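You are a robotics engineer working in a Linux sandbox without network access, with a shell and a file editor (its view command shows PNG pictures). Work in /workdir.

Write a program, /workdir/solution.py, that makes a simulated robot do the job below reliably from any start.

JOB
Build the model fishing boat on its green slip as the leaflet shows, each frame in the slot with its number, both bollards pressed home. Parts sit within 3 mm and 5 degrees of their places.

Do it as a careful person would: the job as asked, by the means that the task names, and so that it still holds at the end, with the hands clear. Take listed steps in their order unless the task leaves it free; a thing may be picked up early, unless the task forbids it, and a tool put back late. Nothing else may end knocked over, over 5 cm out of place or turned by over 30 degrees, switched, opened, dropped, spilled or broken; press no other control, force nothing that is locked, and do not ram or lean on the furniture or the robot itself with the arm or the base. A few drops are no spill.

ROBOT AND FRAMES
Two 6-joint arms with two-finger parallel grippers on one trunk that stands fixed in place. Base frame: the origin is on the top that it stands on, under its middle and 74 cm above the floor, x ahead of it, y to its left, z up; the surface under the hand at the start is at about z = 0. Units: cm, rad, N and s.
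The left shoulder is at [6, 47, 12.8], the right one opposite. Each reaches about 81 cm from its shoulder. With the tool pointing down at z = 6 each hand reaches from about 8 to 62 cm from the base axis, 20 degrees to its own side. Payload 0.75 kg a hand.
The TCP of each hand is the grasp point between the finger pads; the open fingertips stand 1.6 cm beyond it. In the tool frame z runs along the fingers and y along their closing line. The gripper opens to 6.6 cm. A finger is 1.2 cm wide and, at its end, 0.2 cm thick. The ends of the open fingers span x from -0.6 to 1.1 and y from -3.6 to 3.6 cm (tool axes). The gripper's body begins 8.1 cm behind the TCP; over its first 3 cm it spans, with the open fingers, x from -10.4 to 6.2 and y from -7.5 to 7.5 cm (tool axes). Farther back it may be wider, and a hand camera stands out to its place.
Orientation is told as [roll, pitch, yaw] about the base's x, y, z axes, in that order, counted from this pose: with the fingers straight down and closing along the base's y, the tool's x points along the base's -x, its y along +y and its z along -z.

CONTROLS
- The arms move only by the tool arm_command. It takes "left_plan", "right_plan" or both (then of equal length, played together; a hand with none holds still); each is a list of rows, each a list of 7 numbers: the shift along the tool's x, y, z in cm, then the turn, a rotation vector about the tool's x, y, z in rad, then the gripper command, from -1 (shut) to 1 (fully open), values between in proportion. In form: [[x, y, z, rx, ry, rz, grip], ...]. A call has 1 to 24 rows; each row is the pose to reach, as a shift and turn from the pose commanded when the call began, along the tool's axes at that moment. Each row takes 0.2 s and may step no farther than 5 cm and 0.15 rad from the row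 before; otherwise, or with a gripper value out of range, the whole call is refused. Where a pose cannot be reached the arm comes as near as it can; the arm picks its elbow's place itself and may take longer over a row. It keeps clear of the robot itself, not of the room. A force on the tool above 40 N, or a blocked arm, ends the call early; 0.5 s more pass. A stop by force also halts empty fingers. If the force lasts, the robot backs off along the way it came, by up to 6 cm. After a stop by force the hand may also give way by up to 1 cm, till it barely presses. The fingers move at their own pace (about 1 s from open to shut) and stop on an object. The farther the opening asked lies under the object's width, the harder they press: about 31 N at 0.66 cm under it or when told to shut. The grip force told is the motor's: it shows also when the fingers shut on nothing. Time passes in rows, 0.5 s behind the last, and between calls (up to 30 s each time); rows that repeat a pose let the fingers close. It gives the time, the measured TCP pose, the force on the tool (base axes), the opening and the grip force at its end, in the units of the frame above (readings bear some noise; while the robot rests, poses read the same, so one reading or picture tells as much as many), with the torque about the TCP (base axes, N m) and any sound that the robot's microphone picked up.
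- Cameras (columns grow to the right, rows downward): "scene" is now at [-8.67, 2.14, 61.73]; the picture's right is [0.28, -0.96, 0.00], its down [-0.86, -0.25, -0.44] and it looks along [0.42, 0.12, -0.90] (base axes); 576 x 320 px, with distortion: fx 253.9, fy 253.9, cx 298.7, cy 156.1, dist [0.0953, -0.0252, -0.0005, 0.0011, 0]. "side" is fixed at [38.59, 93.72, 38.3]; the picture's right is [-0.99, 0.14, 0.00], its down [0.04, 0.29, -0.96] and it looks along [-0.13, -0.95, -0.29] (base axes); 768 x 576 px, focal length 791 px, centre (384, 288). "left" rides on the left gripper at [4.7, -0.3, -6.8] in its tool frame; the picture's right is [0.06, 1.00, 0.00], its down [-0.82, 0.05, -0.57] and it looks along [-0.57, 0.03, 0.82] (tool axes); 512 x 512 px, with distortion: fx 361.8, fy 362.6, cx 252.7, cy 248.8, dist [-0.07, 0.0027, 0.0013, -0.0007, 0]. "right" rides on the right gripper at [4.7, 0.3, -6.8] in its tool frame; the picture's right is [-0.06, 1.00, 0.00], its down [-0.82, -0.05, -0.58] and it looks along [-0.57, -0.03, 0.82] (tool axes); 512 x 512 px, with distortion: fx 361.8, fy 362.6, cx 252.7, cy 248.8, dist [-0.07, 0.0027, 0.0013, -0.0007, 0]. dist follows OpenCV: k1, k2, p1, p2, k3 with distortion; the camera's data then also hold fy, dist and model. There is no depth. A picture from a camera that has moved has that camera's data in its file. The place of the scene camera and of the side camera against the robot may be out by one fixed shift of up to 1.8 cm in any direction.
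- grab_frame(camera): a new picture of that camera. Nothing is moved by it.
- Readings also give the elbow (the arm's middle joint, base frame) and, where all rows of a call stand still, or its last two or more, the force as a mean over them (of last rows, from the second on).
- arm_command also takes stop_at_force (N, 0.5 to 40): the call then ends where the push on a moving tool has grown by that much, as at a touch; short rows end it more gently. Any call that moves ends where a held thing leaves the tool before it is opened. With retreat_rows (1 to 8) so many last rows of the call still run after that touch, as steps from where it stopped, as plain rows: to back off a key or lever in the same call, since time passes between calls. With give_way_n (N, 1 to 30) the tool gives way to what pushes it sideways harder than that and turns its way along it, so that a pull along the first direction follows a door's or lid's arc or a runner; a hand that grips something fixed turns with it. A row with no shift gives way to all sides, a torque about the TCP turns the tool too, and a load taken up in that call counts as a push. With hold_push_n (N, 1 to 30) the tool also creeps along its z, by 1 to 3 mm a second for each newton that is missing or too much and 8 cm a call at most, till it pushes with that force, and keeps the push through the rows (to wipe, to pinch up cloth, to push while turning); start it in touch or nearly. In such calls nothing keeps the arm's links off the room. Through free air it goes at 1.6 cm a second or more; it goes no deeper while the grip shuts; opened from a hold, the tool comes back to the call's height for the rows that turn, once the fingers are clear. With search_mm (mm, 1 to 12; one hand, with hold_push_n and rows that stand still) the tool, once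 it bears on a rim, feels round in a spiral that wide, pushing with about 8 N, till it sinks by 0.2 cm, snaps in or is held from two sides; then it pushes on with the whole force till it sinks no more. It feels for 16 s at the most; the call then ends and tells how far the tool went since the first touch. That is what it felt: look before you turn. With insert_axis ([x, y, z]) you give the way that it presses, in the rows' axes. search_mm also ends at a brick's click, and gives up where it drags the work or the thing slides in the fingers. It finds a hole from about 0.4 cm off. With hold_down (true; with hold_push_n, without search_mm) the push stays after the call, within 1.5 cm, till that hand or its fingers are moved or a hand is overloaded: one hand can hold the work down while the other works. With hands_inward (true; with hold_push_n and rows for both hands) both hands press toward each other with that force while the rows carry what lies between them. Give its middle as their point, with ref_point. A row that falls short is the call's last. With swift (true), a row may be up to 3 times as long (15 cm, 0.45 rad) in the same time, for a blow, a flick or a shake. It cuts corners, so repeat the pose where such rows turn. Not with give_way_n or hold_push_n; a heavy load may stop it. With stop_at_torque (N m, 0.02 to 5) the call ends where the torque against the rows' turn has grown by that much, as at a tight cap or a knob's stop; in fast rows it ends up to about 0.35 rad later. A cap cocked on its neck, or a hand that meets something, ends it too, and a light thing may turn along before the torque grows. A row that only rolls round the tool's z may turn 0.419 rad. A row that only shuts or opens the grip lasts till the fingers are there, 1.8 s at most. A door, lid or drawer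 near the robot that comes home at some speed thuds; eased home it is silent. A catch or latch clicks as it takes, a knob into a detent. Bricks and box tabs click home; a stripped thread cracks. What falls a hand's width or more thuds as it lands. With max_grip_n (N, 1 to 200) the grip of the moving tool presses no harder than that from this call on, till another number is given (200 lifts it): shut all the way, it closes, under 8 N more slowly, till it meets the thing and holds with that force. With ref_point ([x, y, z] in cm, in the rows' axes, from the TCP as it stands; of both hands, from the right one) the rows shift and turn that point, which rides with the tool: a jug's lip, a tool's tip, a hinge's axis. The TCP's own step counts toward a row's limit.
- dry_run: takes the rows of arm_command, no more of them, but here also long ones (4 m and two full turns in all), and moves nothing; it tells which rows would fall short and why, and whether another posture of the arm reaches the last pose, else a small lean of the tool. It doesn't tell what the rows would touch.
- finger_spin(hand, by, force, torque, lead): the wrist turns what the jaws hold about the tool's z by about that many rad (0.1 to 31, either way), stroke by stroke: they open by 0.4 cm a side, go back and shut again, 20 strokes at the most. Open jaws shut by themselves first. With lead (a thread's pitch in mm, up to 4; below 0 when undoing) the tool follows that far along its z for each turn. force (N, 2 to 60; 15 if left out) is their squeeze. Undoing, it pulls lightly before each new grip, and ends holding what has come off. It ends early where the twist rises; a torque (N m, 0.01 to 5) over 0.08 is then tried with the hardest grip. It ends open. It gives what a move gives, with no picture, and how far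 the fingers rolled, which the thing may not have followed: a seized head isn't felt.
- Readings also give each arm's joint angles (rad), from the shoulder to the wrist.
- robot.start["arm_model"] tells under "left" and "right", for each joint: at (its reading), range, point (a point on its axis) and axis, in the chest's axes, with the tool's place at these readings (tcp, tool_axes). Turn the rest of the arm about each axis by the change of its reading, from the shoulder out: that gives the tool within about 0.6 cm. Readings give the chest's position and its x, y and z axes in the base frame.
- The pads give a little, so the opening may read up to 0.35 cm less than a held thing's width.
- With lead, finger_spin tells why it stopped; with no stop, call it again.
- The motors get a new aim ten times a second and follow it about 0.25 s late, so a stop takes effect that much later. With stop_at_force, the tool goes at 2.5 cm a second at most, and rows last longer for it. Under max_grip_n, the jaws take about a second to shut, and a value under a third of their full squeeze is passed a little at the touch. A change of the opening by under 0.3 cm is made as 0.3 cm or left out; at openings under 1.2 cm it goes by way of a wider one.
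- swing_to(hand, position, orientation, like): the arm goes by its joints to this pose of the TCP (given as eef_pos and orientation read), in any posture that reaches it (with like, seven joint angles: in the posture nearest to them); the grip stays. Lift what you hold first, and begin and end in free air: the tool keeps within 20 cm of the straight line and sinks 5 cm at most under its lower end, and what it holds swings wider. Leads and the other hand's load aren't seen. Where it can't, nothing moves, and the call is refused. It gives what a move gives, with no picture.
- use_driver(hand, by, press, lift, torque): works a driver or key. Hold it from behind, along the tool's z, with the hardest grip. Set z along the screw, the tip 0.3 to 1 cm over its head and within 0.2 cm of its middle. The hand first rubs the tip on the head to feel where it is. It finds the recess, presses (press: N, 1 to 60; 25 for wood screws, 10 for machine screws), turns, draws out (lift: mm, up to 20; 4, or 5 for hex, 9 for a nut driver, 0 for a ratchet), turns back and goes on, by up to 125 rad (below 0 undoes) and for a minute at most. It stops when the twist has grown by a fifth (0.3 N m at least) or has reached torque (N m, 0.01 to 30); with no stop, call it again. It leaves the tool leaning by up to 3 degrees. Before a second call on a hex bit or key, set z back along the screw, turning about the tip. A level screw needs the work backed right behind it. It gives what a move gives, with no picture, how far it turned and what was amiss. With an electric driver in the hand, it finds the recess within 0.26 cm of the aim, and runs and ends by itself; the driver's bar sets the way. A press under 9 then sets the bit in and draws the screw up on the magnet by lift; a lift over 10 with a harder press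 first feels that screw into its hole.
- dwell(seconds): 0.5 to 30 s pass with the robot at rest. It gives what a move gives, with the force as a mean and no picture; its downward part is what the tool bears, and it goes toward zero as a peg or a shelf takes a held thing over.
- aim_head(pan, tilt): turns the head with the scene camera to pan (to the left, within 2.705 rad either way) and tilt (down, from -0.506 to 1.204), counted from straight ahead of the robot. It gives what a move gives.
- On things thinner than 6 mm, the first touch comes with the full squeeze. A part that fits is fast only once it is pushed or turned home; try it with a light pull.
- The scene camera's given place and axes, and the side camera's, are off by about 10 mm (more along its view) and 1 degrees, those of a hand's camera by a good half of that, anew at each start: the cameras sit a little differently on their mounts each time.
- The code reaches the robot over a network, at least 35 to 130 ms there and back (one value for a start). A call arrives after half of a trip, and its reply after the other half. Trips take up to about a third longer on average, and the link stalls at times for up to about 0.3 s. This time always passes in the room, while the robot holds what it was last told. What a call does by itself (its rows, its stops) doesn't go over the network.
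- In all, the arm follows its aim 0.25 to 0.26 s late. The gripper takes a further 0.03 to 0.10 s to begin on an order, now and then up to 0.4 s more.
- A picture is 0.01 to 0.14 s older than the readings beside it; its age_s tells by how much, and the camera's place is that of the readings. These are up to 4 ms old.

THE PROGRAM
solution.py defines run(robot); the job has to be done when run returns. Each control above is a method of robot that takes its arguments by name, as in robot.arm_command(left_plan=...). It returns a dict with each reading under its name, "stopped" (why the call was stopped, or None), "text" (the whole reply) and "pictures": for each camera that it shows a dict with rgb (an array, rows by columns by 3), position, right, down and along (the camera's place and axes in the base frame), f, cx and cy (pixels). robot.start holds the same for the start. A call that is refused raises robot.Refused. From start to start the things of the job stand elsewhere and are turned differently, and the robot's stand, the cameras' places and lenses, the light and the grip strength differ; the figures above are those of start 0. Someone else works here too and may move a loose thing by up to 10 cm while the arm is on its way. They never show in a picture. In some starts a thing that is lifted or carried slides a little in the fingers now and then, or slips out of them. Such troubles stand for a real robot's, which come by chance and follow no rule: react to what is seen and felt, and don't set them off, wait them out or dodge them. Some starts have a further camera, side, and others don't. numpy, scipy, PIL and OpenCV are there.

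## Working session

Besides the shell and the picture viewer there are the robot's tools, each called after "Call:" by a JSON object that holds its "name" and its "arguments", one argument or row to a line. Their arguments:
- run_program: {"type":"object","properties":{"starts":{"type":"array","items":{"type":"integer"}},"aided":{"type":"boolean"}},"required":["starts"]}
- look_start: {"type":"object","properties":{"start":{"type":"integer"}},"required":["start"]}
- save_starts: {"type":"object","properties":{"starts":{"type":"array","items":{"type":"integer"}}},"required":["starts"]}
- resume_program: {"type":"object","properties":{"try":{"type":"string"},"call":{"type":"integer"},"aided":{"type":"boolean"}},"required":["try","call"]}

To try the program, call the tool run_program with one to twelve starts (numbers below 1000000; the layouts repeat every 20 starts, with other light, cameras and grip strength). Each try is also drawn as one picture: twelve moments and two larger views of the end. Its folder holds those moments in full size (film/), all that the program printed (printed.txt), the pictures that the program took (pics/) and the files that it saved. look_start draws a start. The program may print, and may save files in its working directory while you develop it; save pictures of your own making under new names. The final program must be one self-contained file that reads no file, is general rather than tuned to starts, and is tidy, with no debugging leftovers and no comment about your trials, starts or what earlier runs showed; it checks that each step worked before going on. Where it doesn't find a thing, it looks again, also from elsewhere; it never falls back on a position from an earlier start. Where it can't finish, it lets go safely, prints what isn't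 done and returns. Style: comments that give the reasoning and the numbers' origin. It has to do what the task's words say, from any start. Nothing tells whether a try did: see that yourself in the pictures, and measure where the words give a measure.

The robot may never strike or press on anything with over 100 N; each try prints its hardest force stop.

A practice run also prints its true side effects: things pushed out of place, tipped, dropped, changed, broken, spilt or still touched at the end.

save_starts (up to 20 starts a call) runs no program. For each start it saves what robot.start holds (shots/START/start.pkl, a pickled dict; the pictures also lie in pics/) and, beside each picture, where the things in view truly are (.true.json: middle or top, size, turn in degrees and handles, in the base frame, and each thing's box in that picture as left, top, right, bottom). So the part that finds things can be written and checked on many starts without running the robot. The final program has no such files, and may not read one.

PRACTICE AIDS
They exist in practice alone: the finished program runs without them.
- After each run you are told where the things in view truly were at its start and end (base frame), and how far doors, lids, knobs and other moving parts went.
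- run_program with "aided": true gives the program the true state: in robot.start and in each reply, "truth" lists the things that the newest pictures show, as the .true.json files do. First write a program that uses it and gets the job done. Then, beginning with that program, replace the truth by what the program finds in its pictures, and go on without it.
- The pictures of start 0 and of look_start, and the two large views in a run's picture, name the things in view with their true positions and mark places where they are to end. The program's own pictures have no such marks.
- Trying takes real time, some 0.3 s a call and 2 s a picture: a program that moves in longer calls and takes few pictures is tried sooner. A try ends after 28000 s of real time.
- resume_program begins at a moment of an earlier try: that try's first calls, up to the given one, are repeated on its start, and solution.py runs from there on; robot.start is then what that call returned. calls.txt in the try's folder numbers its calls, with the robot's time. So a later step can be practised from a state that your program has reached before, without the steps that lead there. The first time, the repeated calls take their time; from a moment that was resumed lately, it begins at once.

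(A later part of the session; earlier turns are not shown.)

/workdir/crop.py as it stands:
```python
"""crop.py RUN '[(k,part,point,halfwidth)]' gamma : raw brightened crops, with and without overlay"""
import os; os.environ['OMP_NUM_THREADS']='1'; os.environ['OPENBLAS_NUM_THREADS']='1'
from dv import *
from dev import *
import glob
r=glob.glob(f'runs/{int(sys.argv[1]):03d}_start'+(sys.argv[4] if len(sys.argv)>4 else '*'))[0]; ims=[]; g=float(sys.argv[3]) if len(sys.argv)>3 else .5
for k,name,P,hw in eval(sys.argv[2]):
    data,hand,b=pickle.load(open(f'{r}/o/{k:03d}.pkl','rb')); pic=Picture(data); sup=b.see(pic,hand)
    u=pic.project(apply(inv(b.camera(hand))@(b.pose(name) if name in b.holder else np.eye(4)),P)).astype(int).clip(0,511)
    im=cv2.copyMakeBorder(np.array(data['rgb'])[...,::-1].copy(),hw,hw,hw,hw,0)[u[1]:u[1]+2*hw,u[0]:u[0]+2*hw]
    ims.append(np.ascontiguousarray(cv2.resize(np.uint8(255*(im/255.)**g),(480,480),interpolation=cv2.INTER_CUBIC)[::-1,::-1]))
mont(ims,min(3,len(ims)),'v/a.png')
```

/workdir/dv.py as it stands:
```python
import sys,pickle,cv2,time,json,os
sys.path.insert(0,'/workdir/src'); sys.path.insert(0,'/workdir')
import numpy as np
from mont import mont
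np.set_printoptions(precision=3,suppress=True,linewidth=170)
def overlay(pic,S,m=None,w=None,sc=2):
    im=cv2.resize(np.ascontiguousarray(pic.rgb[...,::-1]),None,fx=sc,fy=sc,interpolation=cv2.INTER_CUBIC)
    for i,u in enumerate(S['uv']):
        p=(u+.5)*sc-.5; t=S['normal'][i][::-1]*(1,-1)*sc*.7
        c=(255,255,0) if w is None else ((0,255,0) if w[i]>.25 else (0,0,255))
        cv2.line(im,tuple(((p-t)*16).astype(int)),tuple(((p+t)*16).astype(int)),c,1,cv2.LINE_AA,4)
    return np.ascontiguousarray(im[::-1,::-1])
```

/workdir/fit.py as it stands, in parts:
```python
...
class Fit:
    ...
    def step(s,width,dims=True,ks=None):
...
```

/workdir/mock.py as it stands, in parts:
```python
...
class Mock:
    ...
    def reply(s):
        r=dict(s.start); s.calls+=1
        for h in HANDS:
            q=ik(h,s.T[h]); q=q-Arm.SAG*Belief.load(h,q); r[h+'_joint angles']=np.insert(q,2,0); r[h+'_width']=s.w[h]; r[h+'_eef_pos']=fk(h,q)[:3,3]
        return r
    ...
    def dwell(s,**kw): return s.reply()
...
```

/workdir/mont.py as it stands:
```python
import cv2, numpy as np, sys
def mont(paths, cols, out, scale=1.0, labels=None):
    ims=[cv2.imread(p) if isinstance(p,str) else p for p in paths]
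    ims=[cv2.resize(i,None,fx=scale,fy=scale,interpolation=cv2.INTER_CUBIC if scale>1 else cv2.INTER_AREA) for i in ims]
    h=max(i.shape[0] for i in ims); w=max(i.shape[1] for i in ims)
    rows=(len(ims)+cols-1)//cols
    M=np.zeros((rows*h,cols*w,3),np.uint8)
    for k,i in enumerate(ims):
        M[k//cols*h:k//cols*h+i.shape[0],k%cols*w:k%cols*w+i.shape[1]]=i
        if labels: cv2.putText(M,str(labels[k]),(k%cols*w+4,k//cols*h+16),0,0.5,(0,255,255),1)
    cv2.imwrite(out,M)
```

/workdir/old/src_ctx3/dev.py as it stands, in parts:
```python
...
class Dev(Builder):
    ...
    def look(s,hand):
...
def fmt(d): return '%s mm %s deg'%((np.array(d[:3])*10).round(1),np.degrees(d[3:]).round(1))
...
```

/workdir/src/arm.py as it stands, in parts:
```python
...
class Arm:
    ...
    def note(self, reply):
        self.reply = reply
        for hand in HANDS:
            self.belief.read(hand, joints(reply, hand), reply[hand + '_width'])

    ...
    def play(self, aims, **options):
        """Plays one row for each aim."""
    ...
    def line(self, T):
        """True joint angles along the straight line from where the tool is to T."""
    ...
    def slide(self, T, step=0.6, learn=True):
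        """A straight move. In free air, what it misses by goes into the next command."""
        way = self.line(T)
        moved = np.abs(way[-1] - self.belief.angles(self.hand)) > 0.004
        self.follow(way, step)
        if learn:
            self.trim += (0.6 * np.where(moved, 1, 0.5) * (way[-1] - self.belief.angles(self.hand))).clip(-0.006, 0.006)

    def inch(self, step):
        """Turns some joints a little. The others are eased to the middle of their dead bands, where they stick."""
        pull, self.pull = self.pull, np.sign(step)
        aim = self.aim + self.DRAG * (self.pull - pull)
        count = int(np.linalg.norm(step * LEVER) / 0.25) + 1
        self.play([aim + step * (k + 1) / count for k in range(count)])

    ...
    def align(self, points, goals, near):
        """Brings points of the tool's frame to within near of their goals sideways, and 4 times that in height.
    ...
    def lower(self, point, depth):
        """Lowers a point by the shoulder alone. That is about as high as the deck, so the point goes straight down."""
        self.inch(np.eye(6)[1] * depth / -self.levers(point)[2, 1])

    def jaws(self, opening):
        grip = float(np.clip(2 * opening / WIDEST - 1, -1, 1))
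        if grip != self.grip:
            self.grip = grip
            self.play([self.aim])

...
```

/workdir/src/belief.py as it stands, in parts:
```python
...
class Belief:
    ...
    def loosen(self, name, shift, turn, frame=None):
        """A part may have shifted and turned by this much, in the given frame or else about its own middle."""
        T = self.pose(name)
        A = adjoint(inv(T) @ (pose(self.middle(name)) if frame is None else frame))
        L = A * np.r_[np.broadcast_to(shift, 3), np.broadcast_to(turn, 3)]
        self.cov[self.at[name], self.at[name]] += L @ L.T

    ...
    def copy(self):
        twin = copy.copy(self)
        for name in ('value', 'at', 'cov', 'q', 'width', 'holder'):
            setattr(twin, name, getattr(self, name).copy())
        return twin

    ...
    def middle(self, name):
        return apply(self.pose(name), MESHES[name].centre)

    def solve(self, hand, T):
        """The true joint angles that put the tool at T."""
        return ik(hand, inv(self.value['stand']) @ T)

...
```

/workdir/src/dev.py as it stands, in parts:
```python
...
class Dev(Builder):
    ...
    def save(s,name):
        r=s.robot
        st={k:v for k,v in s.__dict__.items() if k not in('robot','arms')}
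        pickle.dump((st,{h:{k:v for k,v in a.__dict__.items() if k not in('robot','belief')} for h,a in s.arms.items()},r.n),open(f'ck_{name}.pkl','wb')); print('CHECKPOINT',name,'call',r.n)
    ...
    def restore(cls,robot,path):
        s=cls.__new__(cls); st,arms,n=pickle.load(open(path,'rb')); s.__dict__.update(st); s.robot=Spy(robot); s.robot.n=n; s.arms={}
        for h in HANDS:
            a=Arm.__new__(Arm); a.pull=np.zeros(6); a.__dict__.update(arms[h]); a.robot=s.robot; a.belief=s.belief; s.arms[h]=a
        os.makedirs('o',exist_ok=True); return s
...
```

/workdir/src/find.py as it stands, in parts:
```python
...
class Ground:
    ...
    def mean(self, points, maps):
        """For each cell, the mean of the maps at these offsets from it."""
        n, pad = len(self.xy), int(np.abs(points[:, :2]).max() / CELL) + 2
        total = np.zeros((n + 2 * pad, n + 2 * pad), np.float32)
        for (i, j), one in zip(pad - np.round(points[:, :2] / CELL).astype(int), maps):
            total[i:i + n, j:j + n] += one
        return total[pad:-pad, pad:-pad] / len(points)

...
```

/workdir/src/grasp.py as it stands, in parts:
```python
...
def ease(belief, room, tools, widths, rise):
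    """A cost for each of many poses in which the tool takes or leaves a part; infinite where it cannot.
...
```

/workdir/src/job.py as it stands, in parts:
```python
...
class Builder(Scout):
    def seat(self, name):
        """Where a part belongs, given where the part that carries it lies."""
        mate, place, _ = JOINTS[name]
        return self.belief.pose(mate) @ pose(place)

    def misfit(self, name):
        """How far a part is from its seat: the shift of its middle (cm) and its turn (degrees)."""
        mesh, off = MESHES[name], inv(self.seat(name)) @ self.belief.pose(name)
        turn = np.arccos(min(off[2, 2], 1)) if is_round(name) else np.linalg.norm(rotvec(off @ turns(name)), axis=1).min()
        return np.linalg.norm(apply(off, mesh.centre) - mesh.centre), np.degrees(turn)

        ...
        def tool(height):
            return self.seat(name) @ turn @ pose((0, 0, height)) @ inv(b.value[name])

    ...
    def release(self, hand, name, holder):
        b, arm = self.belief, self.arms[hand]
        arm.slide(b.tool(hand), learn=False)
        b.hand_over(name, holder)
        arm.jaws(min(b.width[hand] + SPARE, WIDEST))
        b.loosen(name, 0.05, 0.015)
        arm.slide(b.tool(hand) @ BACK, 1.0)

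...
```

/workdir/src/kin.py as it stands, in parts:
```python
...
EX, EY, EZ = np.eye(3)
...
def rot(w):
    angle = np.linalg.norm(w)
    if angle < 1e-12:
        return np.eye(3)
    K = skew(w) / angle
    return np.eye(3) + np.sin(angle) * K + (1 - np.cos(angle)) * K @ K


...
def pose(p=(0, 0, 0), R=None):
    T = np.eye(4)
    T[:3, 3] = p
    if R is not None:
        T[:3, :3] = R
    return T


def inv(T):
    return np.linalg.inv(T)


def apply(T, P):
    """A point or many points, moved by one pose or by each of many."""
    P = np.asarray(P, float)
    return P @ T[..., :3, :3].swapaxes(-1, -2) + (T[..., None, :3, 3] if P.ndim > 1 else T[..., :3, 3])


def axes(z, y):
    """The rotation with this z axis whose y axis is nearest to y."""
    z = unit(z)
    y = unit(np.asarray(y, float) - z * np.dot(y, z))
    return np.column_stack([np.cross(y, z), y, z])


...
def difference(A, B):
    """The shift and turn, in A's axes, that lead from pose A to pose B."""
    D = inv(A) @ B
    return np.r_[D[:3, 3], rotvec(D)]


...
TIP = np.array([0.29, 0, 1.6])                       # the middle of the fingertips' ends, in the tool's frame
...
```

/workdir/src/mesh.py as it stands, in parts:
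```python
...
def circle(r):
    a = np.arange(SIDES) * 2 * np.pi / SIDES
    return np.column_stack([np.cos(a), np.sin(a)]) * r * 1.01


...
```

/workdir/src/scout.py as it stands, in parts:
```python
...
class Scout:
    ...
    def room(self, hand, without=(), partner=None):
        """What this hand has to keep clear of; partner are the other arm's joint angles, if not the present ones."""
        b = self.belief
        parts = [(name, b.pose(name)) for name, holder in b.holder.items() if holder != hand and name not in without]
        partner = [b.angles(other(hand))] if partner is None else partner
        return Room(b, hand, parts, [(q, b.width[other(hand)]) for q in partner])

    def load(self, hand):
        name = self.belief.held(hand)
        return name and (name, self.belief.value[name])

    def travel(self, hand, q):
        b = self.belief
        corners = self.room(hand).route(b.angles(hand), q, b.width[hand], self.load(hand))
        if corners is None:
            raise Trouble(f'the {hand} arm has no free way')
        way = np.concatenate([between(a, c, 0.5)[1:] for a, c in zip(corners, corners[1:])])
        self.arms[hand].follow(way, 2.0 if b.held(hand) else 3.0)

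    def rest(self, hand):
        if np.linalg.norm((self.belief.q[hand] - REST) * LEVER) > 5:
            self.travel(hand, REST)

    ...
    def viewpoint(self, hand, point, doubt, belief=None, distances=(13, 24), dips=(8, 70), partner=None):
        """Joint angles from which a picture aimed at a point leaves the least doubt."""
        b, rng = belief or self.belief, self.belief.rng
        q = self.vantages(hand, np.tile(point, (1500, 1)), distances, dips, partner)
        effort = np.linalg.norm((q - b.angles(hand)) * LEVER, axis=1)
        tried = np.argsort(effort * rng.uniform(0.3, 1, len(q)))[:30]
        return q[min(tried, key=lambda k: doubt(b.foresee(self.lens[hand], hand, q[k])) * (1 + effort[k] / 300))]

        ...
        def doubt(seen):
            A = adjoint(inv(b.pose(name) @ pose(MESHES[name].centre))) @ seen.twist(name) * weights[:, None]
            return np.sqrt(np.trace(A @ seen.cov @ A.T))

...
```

```bash
cd /workdir && cut -c1-170 runs/022_start5/printed.txt | head -130; python crop.py 22 "[(k,'deck',(0,-13,1.8),70) for k in range(9,21)]" 0.7; python -c "
from PIL import Image
im=Image.open('v/a.png'); im.resize((im.width*2//3,im.height*2//3)).save('v/a.png')"
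```

```text
  [0 l bollard 1] jump 0.6 frame 1:0.11/38 frame 2:0.36/25 bollard 1:0.80/15
        inch [[-1.1, 0.6, -1.3]] [ 0.  -0.  -0.   6.4 -6.9  0. ]
        inch [[0.3, -0.7, 0.7]] [0.  0.  0.  0.  3.6 0. ]
        inch [[0.3, -0.6, 0.6]] [0.  0.  0.  0.  3.1 0. ]
        inch [[0.2, -0.5, 0.6]] [0.  0.  0.  0.  2.9 0. ]
        inch [[-0.3, 1.2, 0.1]] [ 0.  -0.   0.   0.  -6.1  0. ]
        inch [[-0.1, 1.0, 0.3]] [ 0.  -2.1  0.   0.  -4.9  0. ]
        inch [[0.4, -0.5, -0.4]] [0.  0.  0.  0.  2.9 0. ]
        inch [[0.3, -0.5, -0.6]] [0.  2.3 0.  0.  2.7 0. ]
   at ('aligned', array([ 0.1, -0.1])) off [-0.1 -0.  18.5] mm [0.4 0.3 0. ] deg grip [ 0. -0.  0.] mm [-0.1 -0.   0. ] deg [0.6, -1.0, 2.8]
  [1 l bollard 1] jump 0.5 frame 1:0.07/42 frame 2:0.48/23 bollard 1:0.79/14
   at seen off [ 0.1 -0.4 18.3] mm [ 0.3  0.2 -0. ] deg grip [-0. -0.  0.] mm [-0.1 -0.1  0.1] deg [0.6, -1.0, 2.8]
   at lowered off [ 0.2 -1.1 10.9] mm [-1.   0.  -0.3] deg grip [-0. -0.  0.] mm [-0.1 -0.1  0.1] deg [0.5, -2.0, 2.0]
        inch [[0.0, -0.5, -0.8]] [0.  2.7 0.  0.  2.4 0. ]
        inch [[0.1, -0.4, -0.6]] [ 0.   0.   0.   0.   0.  -7.1]
   at ('aligned', array([0.6, 0.1])) off [ 0.6  0.2 18.7] mm [-0.2 -0.2  0.3] deg grip [-0. -0.  0.] mm [-0.1 -0.1  0.1] deg [1.1, -0.1, -1.1]
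  [2 l bollard 1] jump 0.1 bollard 1:1.00/14
   at seen off [ 0.7  0.  18.4] mm [-0.2 -0.2  0.5] deg grip [-0.  -0.1  0.1] mm [-0.3 -0.1  0.2] deg [1.1, -0.1, -1.1]
   at lowered off [ 0.5 -0.9 10.5] mm [-1.7 -0.1  0.2] deg grip [-0.  -0.1  0.1] mm [-0.3 -0.1  0.2] deg [-0.8, -3.8, 1.2]
        inch [[-1.1, 0.5, -0.2]] [ 0.  -4.1  0.   6.8 -6.3  0. ]
        inch [[0.2, -0.5, 0.5]] [0.  0.  0.  0.  2.6 0. ]
        inch [[0.7, 0.7, 0.6]] [ 0.   0.   0.  -6.4  0.   0. ]
        inch [[0.5, 0.5, 0.3]] [ 0.   0.   0.  -4.7  0.   0. ]
        inch [[-0.5, 0.4, -1.3]] [ 0.  -0.   0.   3.  -3.7  0. ]
        inch [[-0.1, -1.0, -0.9]] [0.  2.1 0.  3.3 3.6 0. ]
        inch [[0.3, -0.7, -0.4]] [0.  2.2 0.  0.  4.  0. ]
        inch [[-0.1, 0.8, 0.8]] [ 0.  -3.1  0.   0.  -3.8  0. ]
   at ('aligned', array([-0.5,  0.4])) off [-0.7  0.1 17.4] mm [-0.   0.2 -0.1] deg grip [-0.  -0.1  0.1] mm [-0.3 -0.1  0.2] deg [0.5, 2.4, -4.1]
  [3 l bollard 1] jump 0.1 bollard 1:0.64/14
   at seen off [ 0.4  0.5 17.6] mm [-0. -0.  0.] deg grip [-0.  -0.1  0.1] mm [-0.3 -0.2  0.2] deg [0.5, 2.4, -4.1]
   at lowered off [ 0.2  1.3 12.5] mm [-0.9 -0.   0.2] deg grip [-0.  -0.1  0.1] mm [-0.3 -0.2  0.2] deg [0.8, -2.5, 1.4]
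        inch [[1.5, -0.8, -1.0]] [ 0.   8.6 -0.  -8.5  8.9  0. ]
        inch [[0.3, 0.8, 1.2]] [ 0.  -0.   0.  -5.   0.   4.5]
        inch [[0.1, 0.6, 0.9]] [ 0.  -0.  -0.  -3.1  0.   4.6]
        inch [[-0.4, -0.2, 0.5]] [ 0.  -2.6  0.   2.8  0.   0. ]
        inch [[-0.5, -0.6, -0.5]] [0.  0.  0.  4.9 0.  0. ]
        inch [[0.2, 0.5, 0.5]] [ 0.  -0.   0.  -3.2  0.   3.4]
   at ('aligned', array([1.3, 0.9])) off [ 1.3  0.7 17.9] mm [-0.1 -0.5 -0.4] deg grip [-0.  -0.1  0.1] mm [-0.3 -0.2  0.2] deg [-0.3, 1.3, -0.9]
  [4 l bollard 1] jump 0.2 bollard 1:0.92/13
   at seen off [ 1.2  0.8 17.7] mm [-0.1 -0.5 -0.3] deg grip [-0.  -0.1  0.1] mm [-0.4 -0.2  0.3] deg [-0.3, 1.3, -0.9]
   at lowered off [ 1.4  1.  10.8] mm [-1.2 -0.7 -0.3] deg grip [-0.  -0.1  0.1] mm [-0.4 -0.2  0.3] deg [0.7, -2.8, 1.7]
        inch [[-1.2, 0.6, 0.0]] [ 0.  -5.  -0.   7.1 -7.3  0. ]
        inch [[0.2, 1.1, 1.2]] [ 0.  -2.4  0.  -4.4 -3.2  0. ]
        inch [[0.1, -1.7, -0.8]] [0.  2.3 0.  3.7 6.7 0. ]
        inch [[-0.2, 0.6, 0.5]] [ 0.  -2.1 -0.   0.  -3.1  0. ]
        inch [[0.5, -0.1, 1.3]] [ 0.  -0.   0.  -3.9  2.8  0. ]
        inch [[-0.4, 0.3, -0.5]] [0.  0.  0.  0.  0.  5.3]
        inch [[-0.2, 0.6, -0.3]] [ 0.   0.   0.   0.  -3.2  0. ]
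        inch [[0.2, -0.5, 0.2]] [0.  0.  0.  0.  2.7 0. ]
        inch [[0.2, -0.7, 0.1]] [0.  0.  0.  0.  3.6 0. ]
        inch [[-0.2, 0.4, -0.3]] [ 0.  -0.   0.   0.   0.   7.1]
   at ('aligned', array([-0.7, -1.3])) off [-0.5 -1.6 18.3] mm [ 0.8  0.3 -0.4] deg grip [-0.  -0.1  0.1] mm [-0.4 -0.2  0.3] deg [0.8, 1.0, -0.6]
  [5 l bollard 1] jump 0.1 bollard 1:0.92/12
   at seen off [-0.5 -1.6 18.2] mm [ 0.8  0.2 -0.3] deg grip [-0.  -0.1  0.1] mm [-0.5 -0.3  0.3] deg [0.8, 1.0, -0.6]
   at lowered off [-0.4 -1.1 12.4] mm [ 0.1  0.1 -0.4] deg grip [-0.  -0.1  0.1] mm [-0.5 -0.3  0.3] deg [0.4, -2.8, 2.8]
   at ('aligned', array([-0.6,  0. ])) off [-0.8  0.1 17.3] mm [-0.1  0.2 -0.2] deg grip [-0.  -0.1  0.1] mm [-0.5 -0.3  0.3] deg [0.0, 1.2, 3.4]
  [6 l bollard 1] jump 0.2 bollard 1:0.75/16
   at seen off [-0.8  0.2 17.2] mm [-0.1  0.2 -0.1] deg grip [-0.  -0.1  0.1] mm [-0.5 -0.3  0.4] deg [0.0, 1.2, 3.4]
   at lowered off [-0.3 -0.1 10.9] mm [-1.1 -0.1 -0. ] deg grip [-0.  -0.1  0.1] mm [-0.5 -0.3  0.4] deg [-0.2, -1.5, 1.8]
   at ('aligned', array([-2.3, -0.2])) off [-2.2 -0.3 17.2] mm [ 0.  -0.2 -0.2] deg grip [-0.  -0.1  0.1] mm [-0.5 -0.3  0.4] deg [0.7, 0.4, 3.5]
  [7 l bollard 1] jump 0.2 bollard 1:0.86/14
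   at seen off [-2.1 -0.5 16.8] mm [-0.1 -0.3 -0.1] deg grip [-0.  -0.2  0.1] mm [-0.6 -0.4  0.4] deg [0.7, 0.4, 3.5]
   at lowered off [-2.8 -0.3  9.5] mm [-1.2  0.1  0.1] deg grip [-0.  -0.2  0.1] mm [-0.6 -0.4  0.4] deg [0.8, -2.3, 1.3]
        inch [[-0.1, -0.6, 0.0]] [ 0.  -0.  -0.   3.   0.  -6.2]
        inch [[0.0, -0.7, 0.4]] [0.  0.  0.  0.  3.1 0. ]
   at ('aligned', array([-1.2, -0.7])) off [-1.2 -0.4 17.3] mm [-0.2  0.3  0.1] deg grip [-0.  -0.2  0.1] mm [-0.6 -0.4  0.4] deg [0.8, 4.4, -0.4]
  [8 l bollard 1] jump 0.0 bollard 1:0.85/13
   at seen off [-1.2 -0.7 16.9] mm [-0.3  0.3  0.2] deg grip [-0.  -0.2  0.2] mm [-0.7 -0.4  0.5] deg [0.8, 4.4, -0.4]
   at lowered off [-0.5 -1.2 10.9] mm [-1.5  0.   0.1] deg grip [-0.  -0.2  0.2] mm [-0.7 -0.4  0.5] deg [-0.2, -0.6, 1.9]
  [9 l bollard 1] jump 0.1 bollard 1:0.83/12
  [10 r bollard 1] jump 0.5 bollard 1:0.90/29
   at aligned off [-0.7  0.1 10.3] mm [ 0.1 -0.1  0.4] deg grip [-0.1 -0.3  0.1] mm [-1.  -0.2  0.5] deg [-0.6, 1.6, 4.6]
        inch [[0.7, -0.1, -0.3]] [ 0.   3.9  0.  -5.   3.2  0. ]
        inch [[0.8, 0.3, 0.6]] [ 0.   0.  -0.  -5.3  0.  -5.3]
  [11 l bollard 1] jump 0.2 bollard 1:0.64/14
  [12 r bollard 1] jump 1.3 bollard 1:0.93/27
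   at aligned off [ 0.6  0.8 11.3] mm [-0.9 -0.6  1.3] deg grip [-0.1 -0.3  0.1] mm [-1.1 -0.2  0.6] deg [1.4, -2.2, -0.6]
        inch [[-0.6, -0.8, -1.3]] [0. 0. 0. 7. 0. 0.]
        inch [[-0.3, -0.6, -1.0]] [0.  0.  0.  4.5 0.  0. ]
  [13 l bollard 1] jump 0.2 bollard 1:0.64/14
  [14 r bollard 1] jump 0.3 bollard 1:0.83/29
   at aligned off [-0.2 -0.1 10. ] mm [-0.6  0.   1.2] deg grip [-0.2 -0.3  0.1] mm [-1.3 -0.   0.7] deg [-0.7, 1.0, -0.9]
CHECKPOINT rim call 787
  [15 l bollard 1] jump 0.2 bollard 1:0.82/11
   at 0 off [-0.5 -0.7  9.2] mm [-0.6  0.2  1.1] deg grip [-0.1 -0.3  0.1] mm [-1.4 -0.   0.7] deg [-0.4, -0.3, 1.2]
  [16 l bollard 1] jump 0.1 bollard 1:0.75/12
   at 1 off [-0.7  0.1  6.4] mm [-0.7  0.4  1.2] deg grip [-0.2 -0.3  0.1] mm [-1.5  0.   0.7] deg [-0.6, -0.1, 2.2]
  [17 l bollard 1] jump 0.2 bollard 1:1.00/9
   at 2 off [-0.3 -0.2  2.9] mm [-1.3  0.3  1.3] deg grip [-0.1 -0.3  0.1] mm [-1.5 -0.   0.8] deg [0.2, -0.8, 2.2]
  [18 l bollard 1] jump 0.0 bollard 1:0.90/10
   at 3 off [-0.1 -0.3  1.7] mm [-1.5  0.3  1.3] deg grip [-0.2 -0.4  0.1] mm [-1.5 -0.1  0.8] deg [0.0, 0.6, 2.7]
  [19 l bollard 1] jump 0.1 bollard 1:0.89/9
   at 4 off [-0.2 -0.4  1.2] mm [-1.9  0.3  1.5] deg grip [-0.2 -0.4  0.2] mm [-1.5 -0.1  0.9] deg [0.6, -2.5, 3.5]
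CHECKPOINT half call 797
  [20 l bollard 1] jump 0.2 bollard 1:1.00/9
   at 5 off [ 0.1 -0.2  1.3] mm [-2.1 -0.   1.5] deg grip [-0.3 -0.4  0.2] mm [-1.5 -0.1  0.9] deg [-2.2, -3.4, 7.0]
  [21 l bollard 1] jump 0.2 bollard 1:1.00/9
   at 6 off [ 0.7 -0.3  1.4] mm [-2.5 -0.6  1.4] deg grip [-0.3 -0.4  0.2] mm [-1.5 -0.2  1. ] deg [0.8, -3.5, 6.1]
  [22 l bollard 1] jump 0.1 bollard 1:1.00/10
   at 7 off [ 0.8 -0.1  1.4] mm [-2.7 -1.   1.5] deg grip [-0.3 -0.4  0.3] mm [-1.5 -0.3  1.2] deg [0.4, -3.5, 9.5]
                                                                                                                                                                          
```

View /workdir/v/a.png

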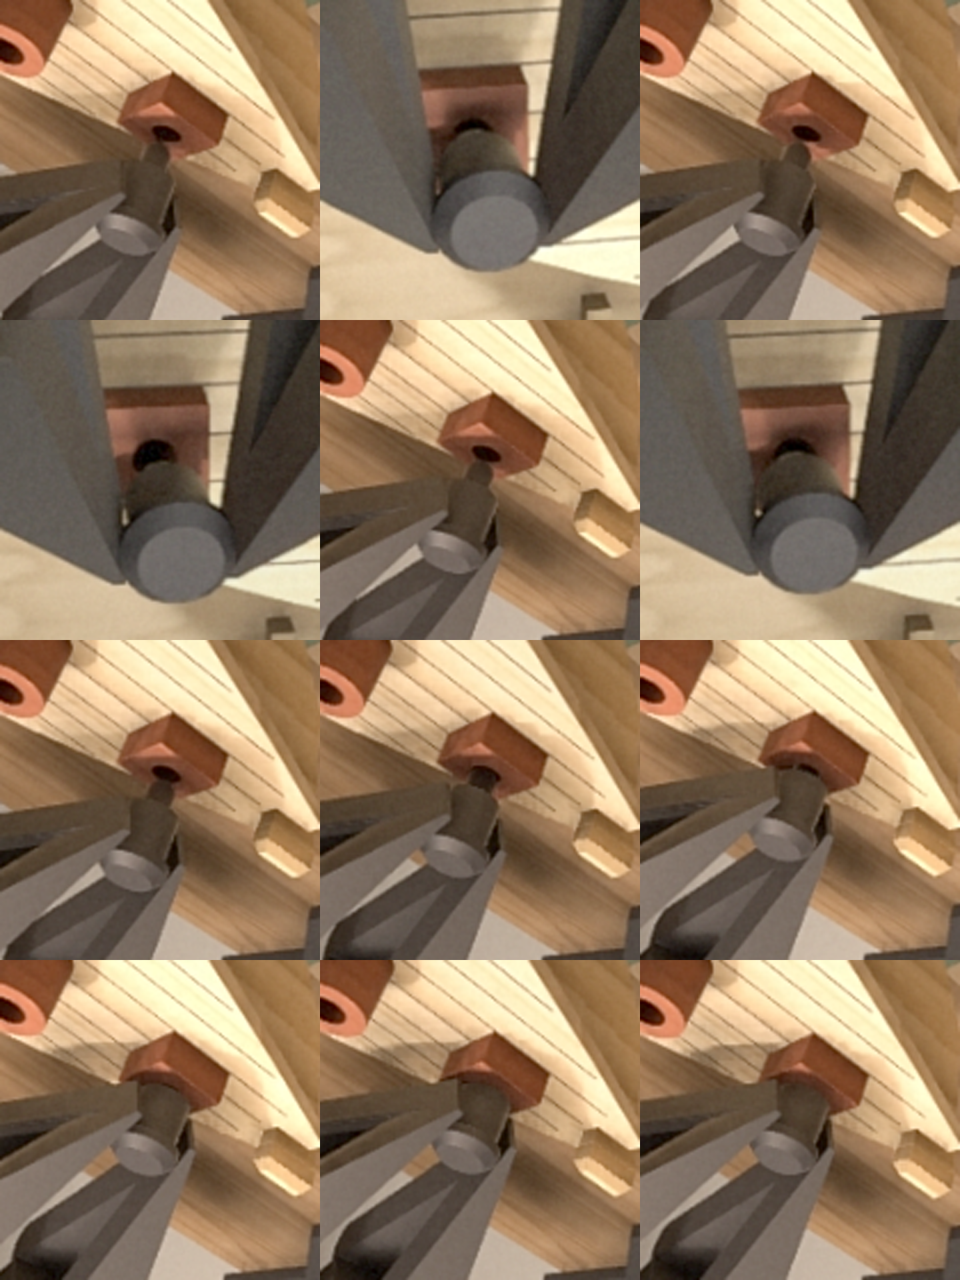

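```bash
cd /workdir && cat > w4.py <<'E'
import sys,pickle,cv2,numpy as np
sys.path.insert(0,'src')
from kin import *
from mont import mont
np.set_printoptions(linewidth=200,suppress=True); ims=[]
for h,seq in pickle.load(open('runs/021_start5/walk.pkl','rb')):
    A=np.array([s[0] for s in seq])*1e3; Q=np.array([s[1] for s in seq])*1e3; rows=np.array([s[2] for s in seq])
    R=A-Q; R-=R.mean(0); dQ=np.diff(Q,axis=0); dA=np.diff(A,axis=0); pre=R[:-1]+dA
    for j in range(6):
        im=np.full((300,400,3),255,np.uint8); P=lambda a,b:(int(200+a*11),int(150-b*8))
        cv2.line(im,P(-20,-20),P(20,20),(200,200,200)); cv2.line(im,P(-20,0),P(20,0),(200,200,200))
        for x in (-10,-5,0,5,10): cv2.line(im,P(x,-20),P(x,20),(230,230,230))
        for k in range(len(dQ)): cv2.circle(im,P(pre[k,j],dQ[k,j]),3,(0,0,255) if abs(dA[k,j])<.3 else (255,0,0) if rows[k+1]==1 else (0,170,0),-1)
        ims.append(im)
mont(ims,3,'v/a.png')
E
python w4.py
cat > solution.py <<'E'
import sys; sys.path.insert(0,'/workdir/src')
from dev import *
def run(robot):
  try:
    s=Dev.restore(robot,'/workdir/runs/022_start5/ck_half.pkl'); b=s.belief; s.k=0; name=s.tag='bollard 1'; hand='right'; eye='left'; arm=s.arms[hand]
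    def off(h): print('   at',h,'off',(apply(inv(s.seat(name)),b.middle(name))*10-MESHES[name].centre*10).round(1),np.round(s.misfit(name),2),'tip',(apply(inv(s.seat(name))@b.tool(hand),TIP)*10).round(1),'deck',fmt(difference(D0,b.pose('deck'))),arm.reply[hand+'_contact_force'])
    D0=b.pose('deck')
    s.release(hand,name,'deck'); s.look(eye); s.look(hand); off('released')
    way=b.solve(hand,np.array([b.tool(hand)]))
    R=np.array([axes(-EZ,rot(EZ*a)@EX) for a in AROUND]); top=lambda R,h: s.seat(name)@pose(EZ*(2.19+h)-R@TIP,R)
    c=ease(b,s.room(hand,[name],[]),np.array([top(r,0) for r in R]),np.zeros(24),EZ*3); R=R[c.argmin()]; print(c.round(1))
    s.rest(eye); arm.jaws(0); s.travel(hand,b.solve(hand,top(R,2.5))); s.look(hand)
    way=b.solve(hand,np.array([top(R,2.5),top(R,0)]))
    later=b.copy(); later.loosen(name,.05,.01)
    s.travel(eye,s.viewpoint(eye,b.middle(name),lambda seen:np.linalg.norm(seen.doubt(name,'deck')[:3]),later,(11,18),(5,25),partner=way)); s.look(eye); off('ready')
    arm.slide(top(R,.6),.3); arm.align(TIP[None],apply(s.seat(name),[(0,0,2.19+.5)]),.05); s.look(eye); off('above'); s.save('press')
    for k in range(14):
        arm.lower(b.middle(name),.3); b.loosen(name,(.005,.005,.05),.005); b.loosen('keel',.02,.003); s.look(eye); off(k); print('      ',[l for l in arm.reply['text'].split('\n') if 'ound' in l or 'click' in l])
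        if arm.reply[hand+'_contact_force'][2]>27: break
    print(arm.reply['text'])
    arm.slide(top(R,2.5),.5,False); b.loosen('keel',.02,.003); s.look(eye); off('up')
  finally: print(' '*3200)
E
```

```text
(no output)
```

View /workdir/v/a.png

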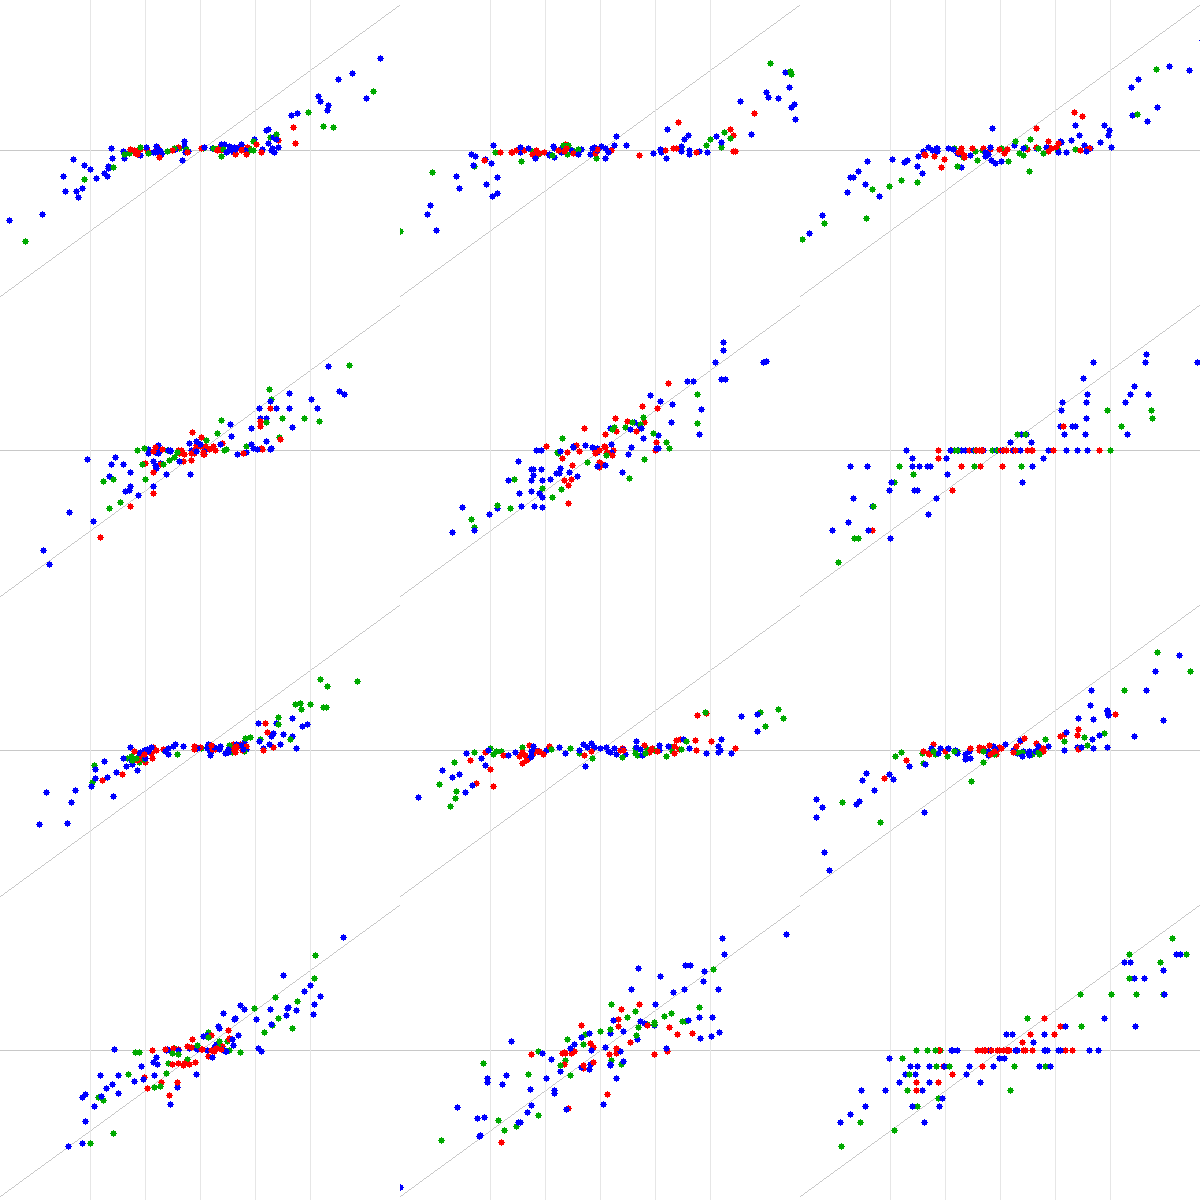

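Call:
{"name": "resume_program", "arguments": {
  "try": "022_start5",
  "call": 797
}}

```text
start 5: the program ran to its end; ended at 1702 s after 44 calls; force stops 0; side effects: none; picture: runs/023_start5/film.png
truly, at the start (base frame, cm): boat keel middle [46.3, -0.1, 5.4], turned -90.0 degrees; red dot frame middle [25.7, 33.5, 3.5], turned 0.0 degrees; orange dot frame middle [41.3, 33.5, 3.5], turned 0.0 degrees; yellow dot frame middle [30.9, 33.5, 3.5], turned 0.0 degrees; green dot frame middle [46.5, 33.5, 3.5], turned 0.0 degrees; blue dot frame middle [36.1, 33.5, 3.5], turned 0.0 degrees; purple dot frame middle [20.5, 33.5, 3.5], turned 0.0 degrees; deck stringer middle [35.5, 20.8, 2.2], turned 0.0 degrees; deck stringer middle [35.5, 24.4, 2.2], turned 0.0 degrees; boat deck middle [36.7, 0.0, 2.7], turned -90.0 degrees; white wheelhouse middle [45.0, -22.7, 3.0], turned -99.0 degrees; wheelhouse roof middle [48.4, -39.5, 1.5], turned 132.0 degrees; hatch cover middle [34.5, -27.7, 1.8], turned 140.0 degrees; boat funnel middle [28.4, -37.5, 3.8], turned -1.0 degrees; tall mast middle [25.0, -22.5, 7.2], turned -90.0 degrees; short mast middle [25.0, -27.5, 5.4], turned -90.0 degrees
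truly, at the end (base frame, cm): boat keel middle [23.1, -0.1, 7.6], turned -90.0 degrees; red dot frame middle [23.1, 11.0, 8.1], turned -90.0 degrees; orange dot frame middle [23.1, 6.6, 8.1], turned -90.0 degrees; yellow dot frame middle [23.1, 2.3, 8.1], turned -89.0 degrees; green dot frame middle [23.1, -2.1, 8.1], turned -89.0 degrees; blue dot frame middle [23.1, -6.5, 8.1], turned -89.0 degrees; purple dot frame middle [23.1, -10.9, 8.1], turned 90.0 degrees; boat deck middle [23.1, 0.1, 11.6], turned -90.0 degrees; white wheelhouse middle [23.0, 5.5, 13.2], turned -90.0 degrees; wheelhouse roof middle [23.0, 5.4, 15.2], turned -90.0 degrees; hatch cover middle [23.1, -4.5, 12.3], turned 90.0 degrees; boat funnel middle [23.1, 0.3, 14.0], turned -60.0 degrees; tall mast middle [25.0, -22.5, 7.2], turned -90.0 degrees; short mast middle [25.0, -27.5, 5.4], turned -90.0 degrees; black bollard middle [23.1, -12.9, 12.3], turned -147.0 degrees; black bollard middle [19.2, -27.9, 1.5], turned -72.0 degrees
```

```bash
cd /workdir && grep -v "inch\|^       \[\]" runs/023_start5/printed.txt | cut -c1-200 | head -80; python crop.py 23 "[(k,'deck',(0,-13,1.8),70) for k in (0,3,4,6,8,10,12,14,16,17,18,19)]" 0.7; python -c "
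from PIL import Image
im=Image.open('v/a.png'); im.resize((im.width*2//3,im.height*2//3)).save('v/a.png')"
```

```text
  [0 l bollard 1] jump 0.2 
  [1 r bollard 1] jump 0.8 keel:0.49/41
   at released off [-0.3  0.   1.4] [0.14 1.72] tip [-22.4  -1.6  29.1] deck [ 0.  -0.1 -0. ] mm [ 0.   0.1 -0. ] deg [1.0, -1.0, -4.7]
[0.4 0.3 0.3 0.3 0.3 0.3 0.3 0.3 0.3 0.3 0.3 0.3 0.3 0.3 0.3 0.3 0.3 0.3 0.3 0.3 0.4 0.6 inf 1. ]
  [2 r bollard 1] jump 0.4 right finger +:0.50/163 right finger -:0.51/158
  [3 l bollard 1] jump 0.8 
   at ready off [-0.2  0.   1.3] [0.13 1.45] tip [-0.1  2.4 45.2] deck [ 0.  -0.1 -0. ] mm [ 0.   0.1 -0. ] deg [-2.3, -6.0, -3.4]
  [4 l bollard 1] jump 0.2 keel:0.54/193 frame 1:0.55/31
   at above off [-0.2  0.   1.3] [0.13 1.44] tip [ 0.5  0.7 26. ] deck [-0.  -0.4  0.1] mm [ 0.1  0.1 -0.1] deg [-0.5, -0.3, 0.0]
CHECKPOINT press call 817
  [5 l bollard 1] jump 0.0 frame 1:0.55/33
   at 0 off [-0.2  0.   1.2] [0.12 1.49] tip [ 1.1  1.8 24.3] deck [-0.  -0.4  0.1] mm [ 0.1  0.1 -0.1] deg [-0.3, -0.6, 2.6]
  [6 l bollard 1] jump 0.0 
   at 1 off [-0.2 -0.   1. ] [0.1  1.49] tip [ 1.3  1.8 23.2] deck [-0.1 -0.5  0.1] mm [ 0.1  0.  -0.1] deg [-3.8, -6.7, 3.6]
  [7 l bollard 1] jump 0.1 frame 1:0.50/34
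   at 2 off [-0.2 -0.   1. ] [0.1  1.55] tip [ 1.2  2.  23. ] deck [-0.1 -0.5  0.2] mm [ 0.2  0.1 -0.1] deg [-2.6, -5.4, 7.0]
  [8 l bollard 1] jump 0.1 frame 1:0.48/33
   at 3 off [-0.2  0.   0.4] [0.05 1.67] tip [ 1.2  2.9 22.6] deck [-0.1 -0.5  0.3] mm [ 0.3  0.2 -0. ] deg [-3.5, -5.3, 11.8]
  [9 l bollard 1] jump 0.1 
   at 4 off [-0.2  0.   0.1] [0.02 1.68] tip [ 1.3  2.3 21.7] deck [ 0.4 -0.4  0.2] mm [0.2 0.6 0. ] deg [-3.1, -6.7, 14.5]
  [10 l bollard 1] jump 0.2 frame 1:0.50/32
   at 5 off [-0.2  0.  -0.2] [0.03 1.71] tip [ 1.2  2.3 21.6] deck [ 0.8 -0.   0.1] mm [0.2 1.1 0. ] deg [-0.6, -3.2, 20.4]
  [11 l bollard 1] jump 0.2 
   at 6 off [-0.2  0.  -0.2] [0.03 1.74] tip [ 1.3  2.4 21.5] deck [1.2 0.2 0.1] mm [0.2 1.5 0.1] deg [-4.2, -10.7, 19.3]
  [12 l bollard 1] jump 0.0 frame 1:0.50/34
   at 7 off [-0.2  0.  -0.2] [0.03 1.77] tip [ 1.1  2.3 21.6] deck [1.4 0.5 0. ] mm [0.2 1.7 0.1] deg [-2.5, -7.3, 24.9]
  [13 l bollard 1] jump 0.1 frame 1:0.55/31
   at 8 off [-0.2  0.1 -0.2] [0.03 1.85] tip [ 1.2  2.4 21.5] deck [1.5 0.6 0. ] mm [0.2 1.8 0.2] deg [-6.1, -11.8, 26.8]
  [14 l bollard 1] jump 0.3 
   at 9 off [-0.2  0.1 -0.2] [0.03 1.9 ] tip [ 1.3  2.5 21.6] deck [1.6 0.6 0.1] mm [0.3 2.  0.2] deg [-5.6, -14.3, 26.3]
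  [15 l bollard 1] jump 0.1 
   at 10 off [-0.2  0.1 -0.2] [0.03 1.97] tip [ 1.4  2.5 21.6] deck [1.7 0.7 0.1] mm [0.3 2.1 0.2] deg [-6.2, -14.1, 31.3]
t: 1698.1
left_eef_pos: [29.4, -9.11, 14.14]
left_orientation: [1.297, 0.689, 2.119]
left_contact_force: [-1.6, 2.1, 1.6]
left_moment: [0.05, -0.03, 0.01]
left_width: 6.59
left_finger_force: 0.0
left_joint angles: [0.848, 0.976, 0.0, 0.81, 1.367, 1.522, 2.224]
left_elbow: [24.61, 25.8, 24.7]
right_eef_pos: [23.73, -13.36, 14.98]
right_orientation: [0.063, -0.017, -2.876]
right_contact_force: [-6.2, -14.1, 31.3]
right_moment: [0.04, 0.13, 0.05]
right_width: 0.0
right_finger_force: 0.9
right_joint angles: [1.101, 0.136, 0.0, 1.662, -0.03, 1.401, -2.302]
right_elbow: [10.51, -38.12, 41.69]
right joints allow a turn about the tool's z of: [5.236, -0.698]
chest position: [-0.01, -0.0, 12.79]
chest axes: [[1.0, 0.0, 0.0003], [0.0, 1.0, -0.0001], [-0.0003, 0.0001, 1.0]]
head pan, tilt: [0.0, 1.049]
  [16 l bollard 1] jump 0.0 
   at up off [-0.1 -0.1 -0. ] [0.02 1.63] tip [ 1.8 -0.6 45.1] deck [0.4 1.1 0.2] mm [0.1 0.1 0.1] deg [-1.1, -0.6, -5.4]
                                                                                                                                                                                                        Traceback (most recent call last):
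  File "/workdir/crop.py", line 8, in <module>
    data,hand,b=pickle.load(open(f'{r}/o/{k:03d}.pkl','rb')); pic=Picture(data); sup=b.see(pic,hand)
                            ~~~~^^^^^^^^^^^^^^^^^^^^^^^^^^^
FileNotFoundError: [Errno 2] No such file or directory: 'runs/023_start5/o/017.pkl'
```

View /workdir/v/a.png

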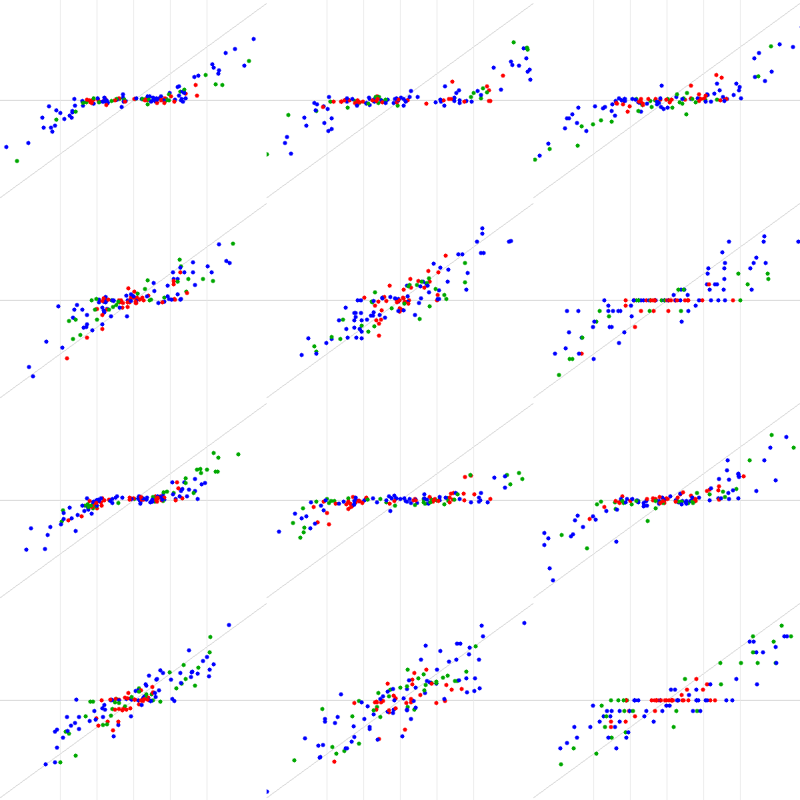

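```bash
cd /workdir && python crop.py 23 "[(k,'deck',(0,-13,1.8),55) for k in (3,6,8,10,15,16)]" 0.7
```

```text
(no output)
```

View /workdir/v/a.png

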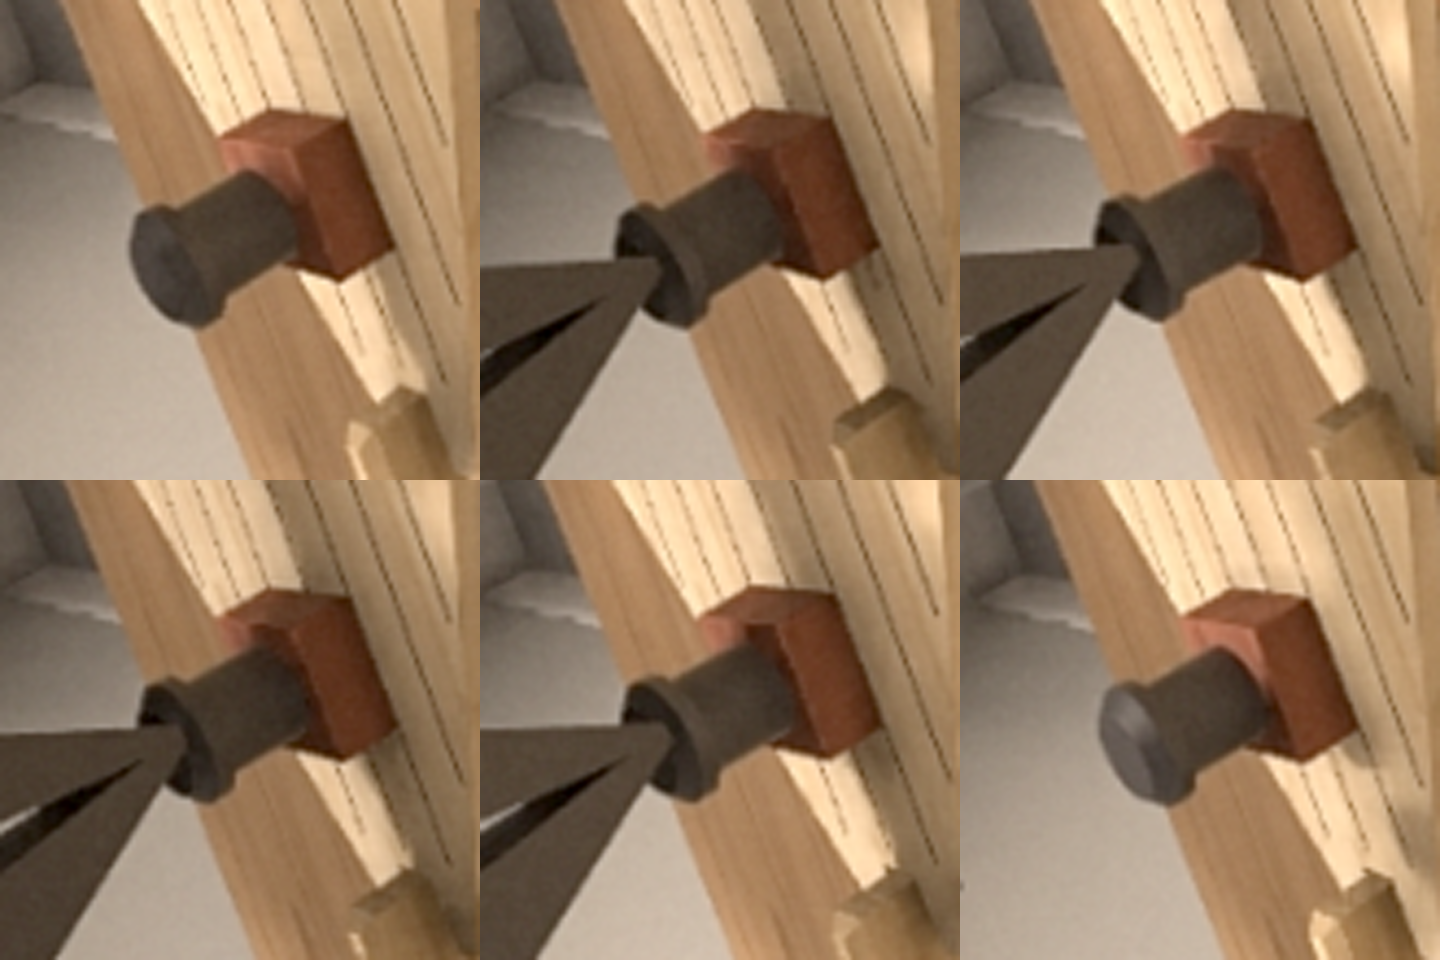

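```bash
cd /workdir && cat > solution.py <<'E'
import sys; sys.path.insert(0,'/workdir/src')
from dev import *
def run(robot):
  try:
    s=Dev.restore(robot,'/workdir/runs/020_start5/ck_above.pkl'); b=s.belief; rng=np.random.default_rng(1); hand='right'; arm=s.arms[hand]
    arm.slide(pose(3*EZ)@b.tool(hand)); np.set_printoptions(linewidth=200,suppress=True)
    for k in range(24):
        q0=b.q[hand]; step=np.zeros(6)
        if k%3==2: step[1]=.016*(-1)**(k//3)
        else: step[3:5]=rng.normal(0,.006,2)
        if k<12: arm.inch(step)
        else: arm.play([arm.aim+step])
        out=[b.q[hand]-q0]
        for how in ('dwell','row','dwell'):
            q0=b.q[hand]
            if how=='dwell': arm.note(s.robot.dwell(seconds=.5))
            else: arm.play([arm.aim])
            out.append(b.q[hand]-q0)
        print((step*1e3).round(1),'>',' '.join(str((x*1e3).round(1)) for x in out))
  finally: print(' '*3200)
E
```

```text
(no output)
```

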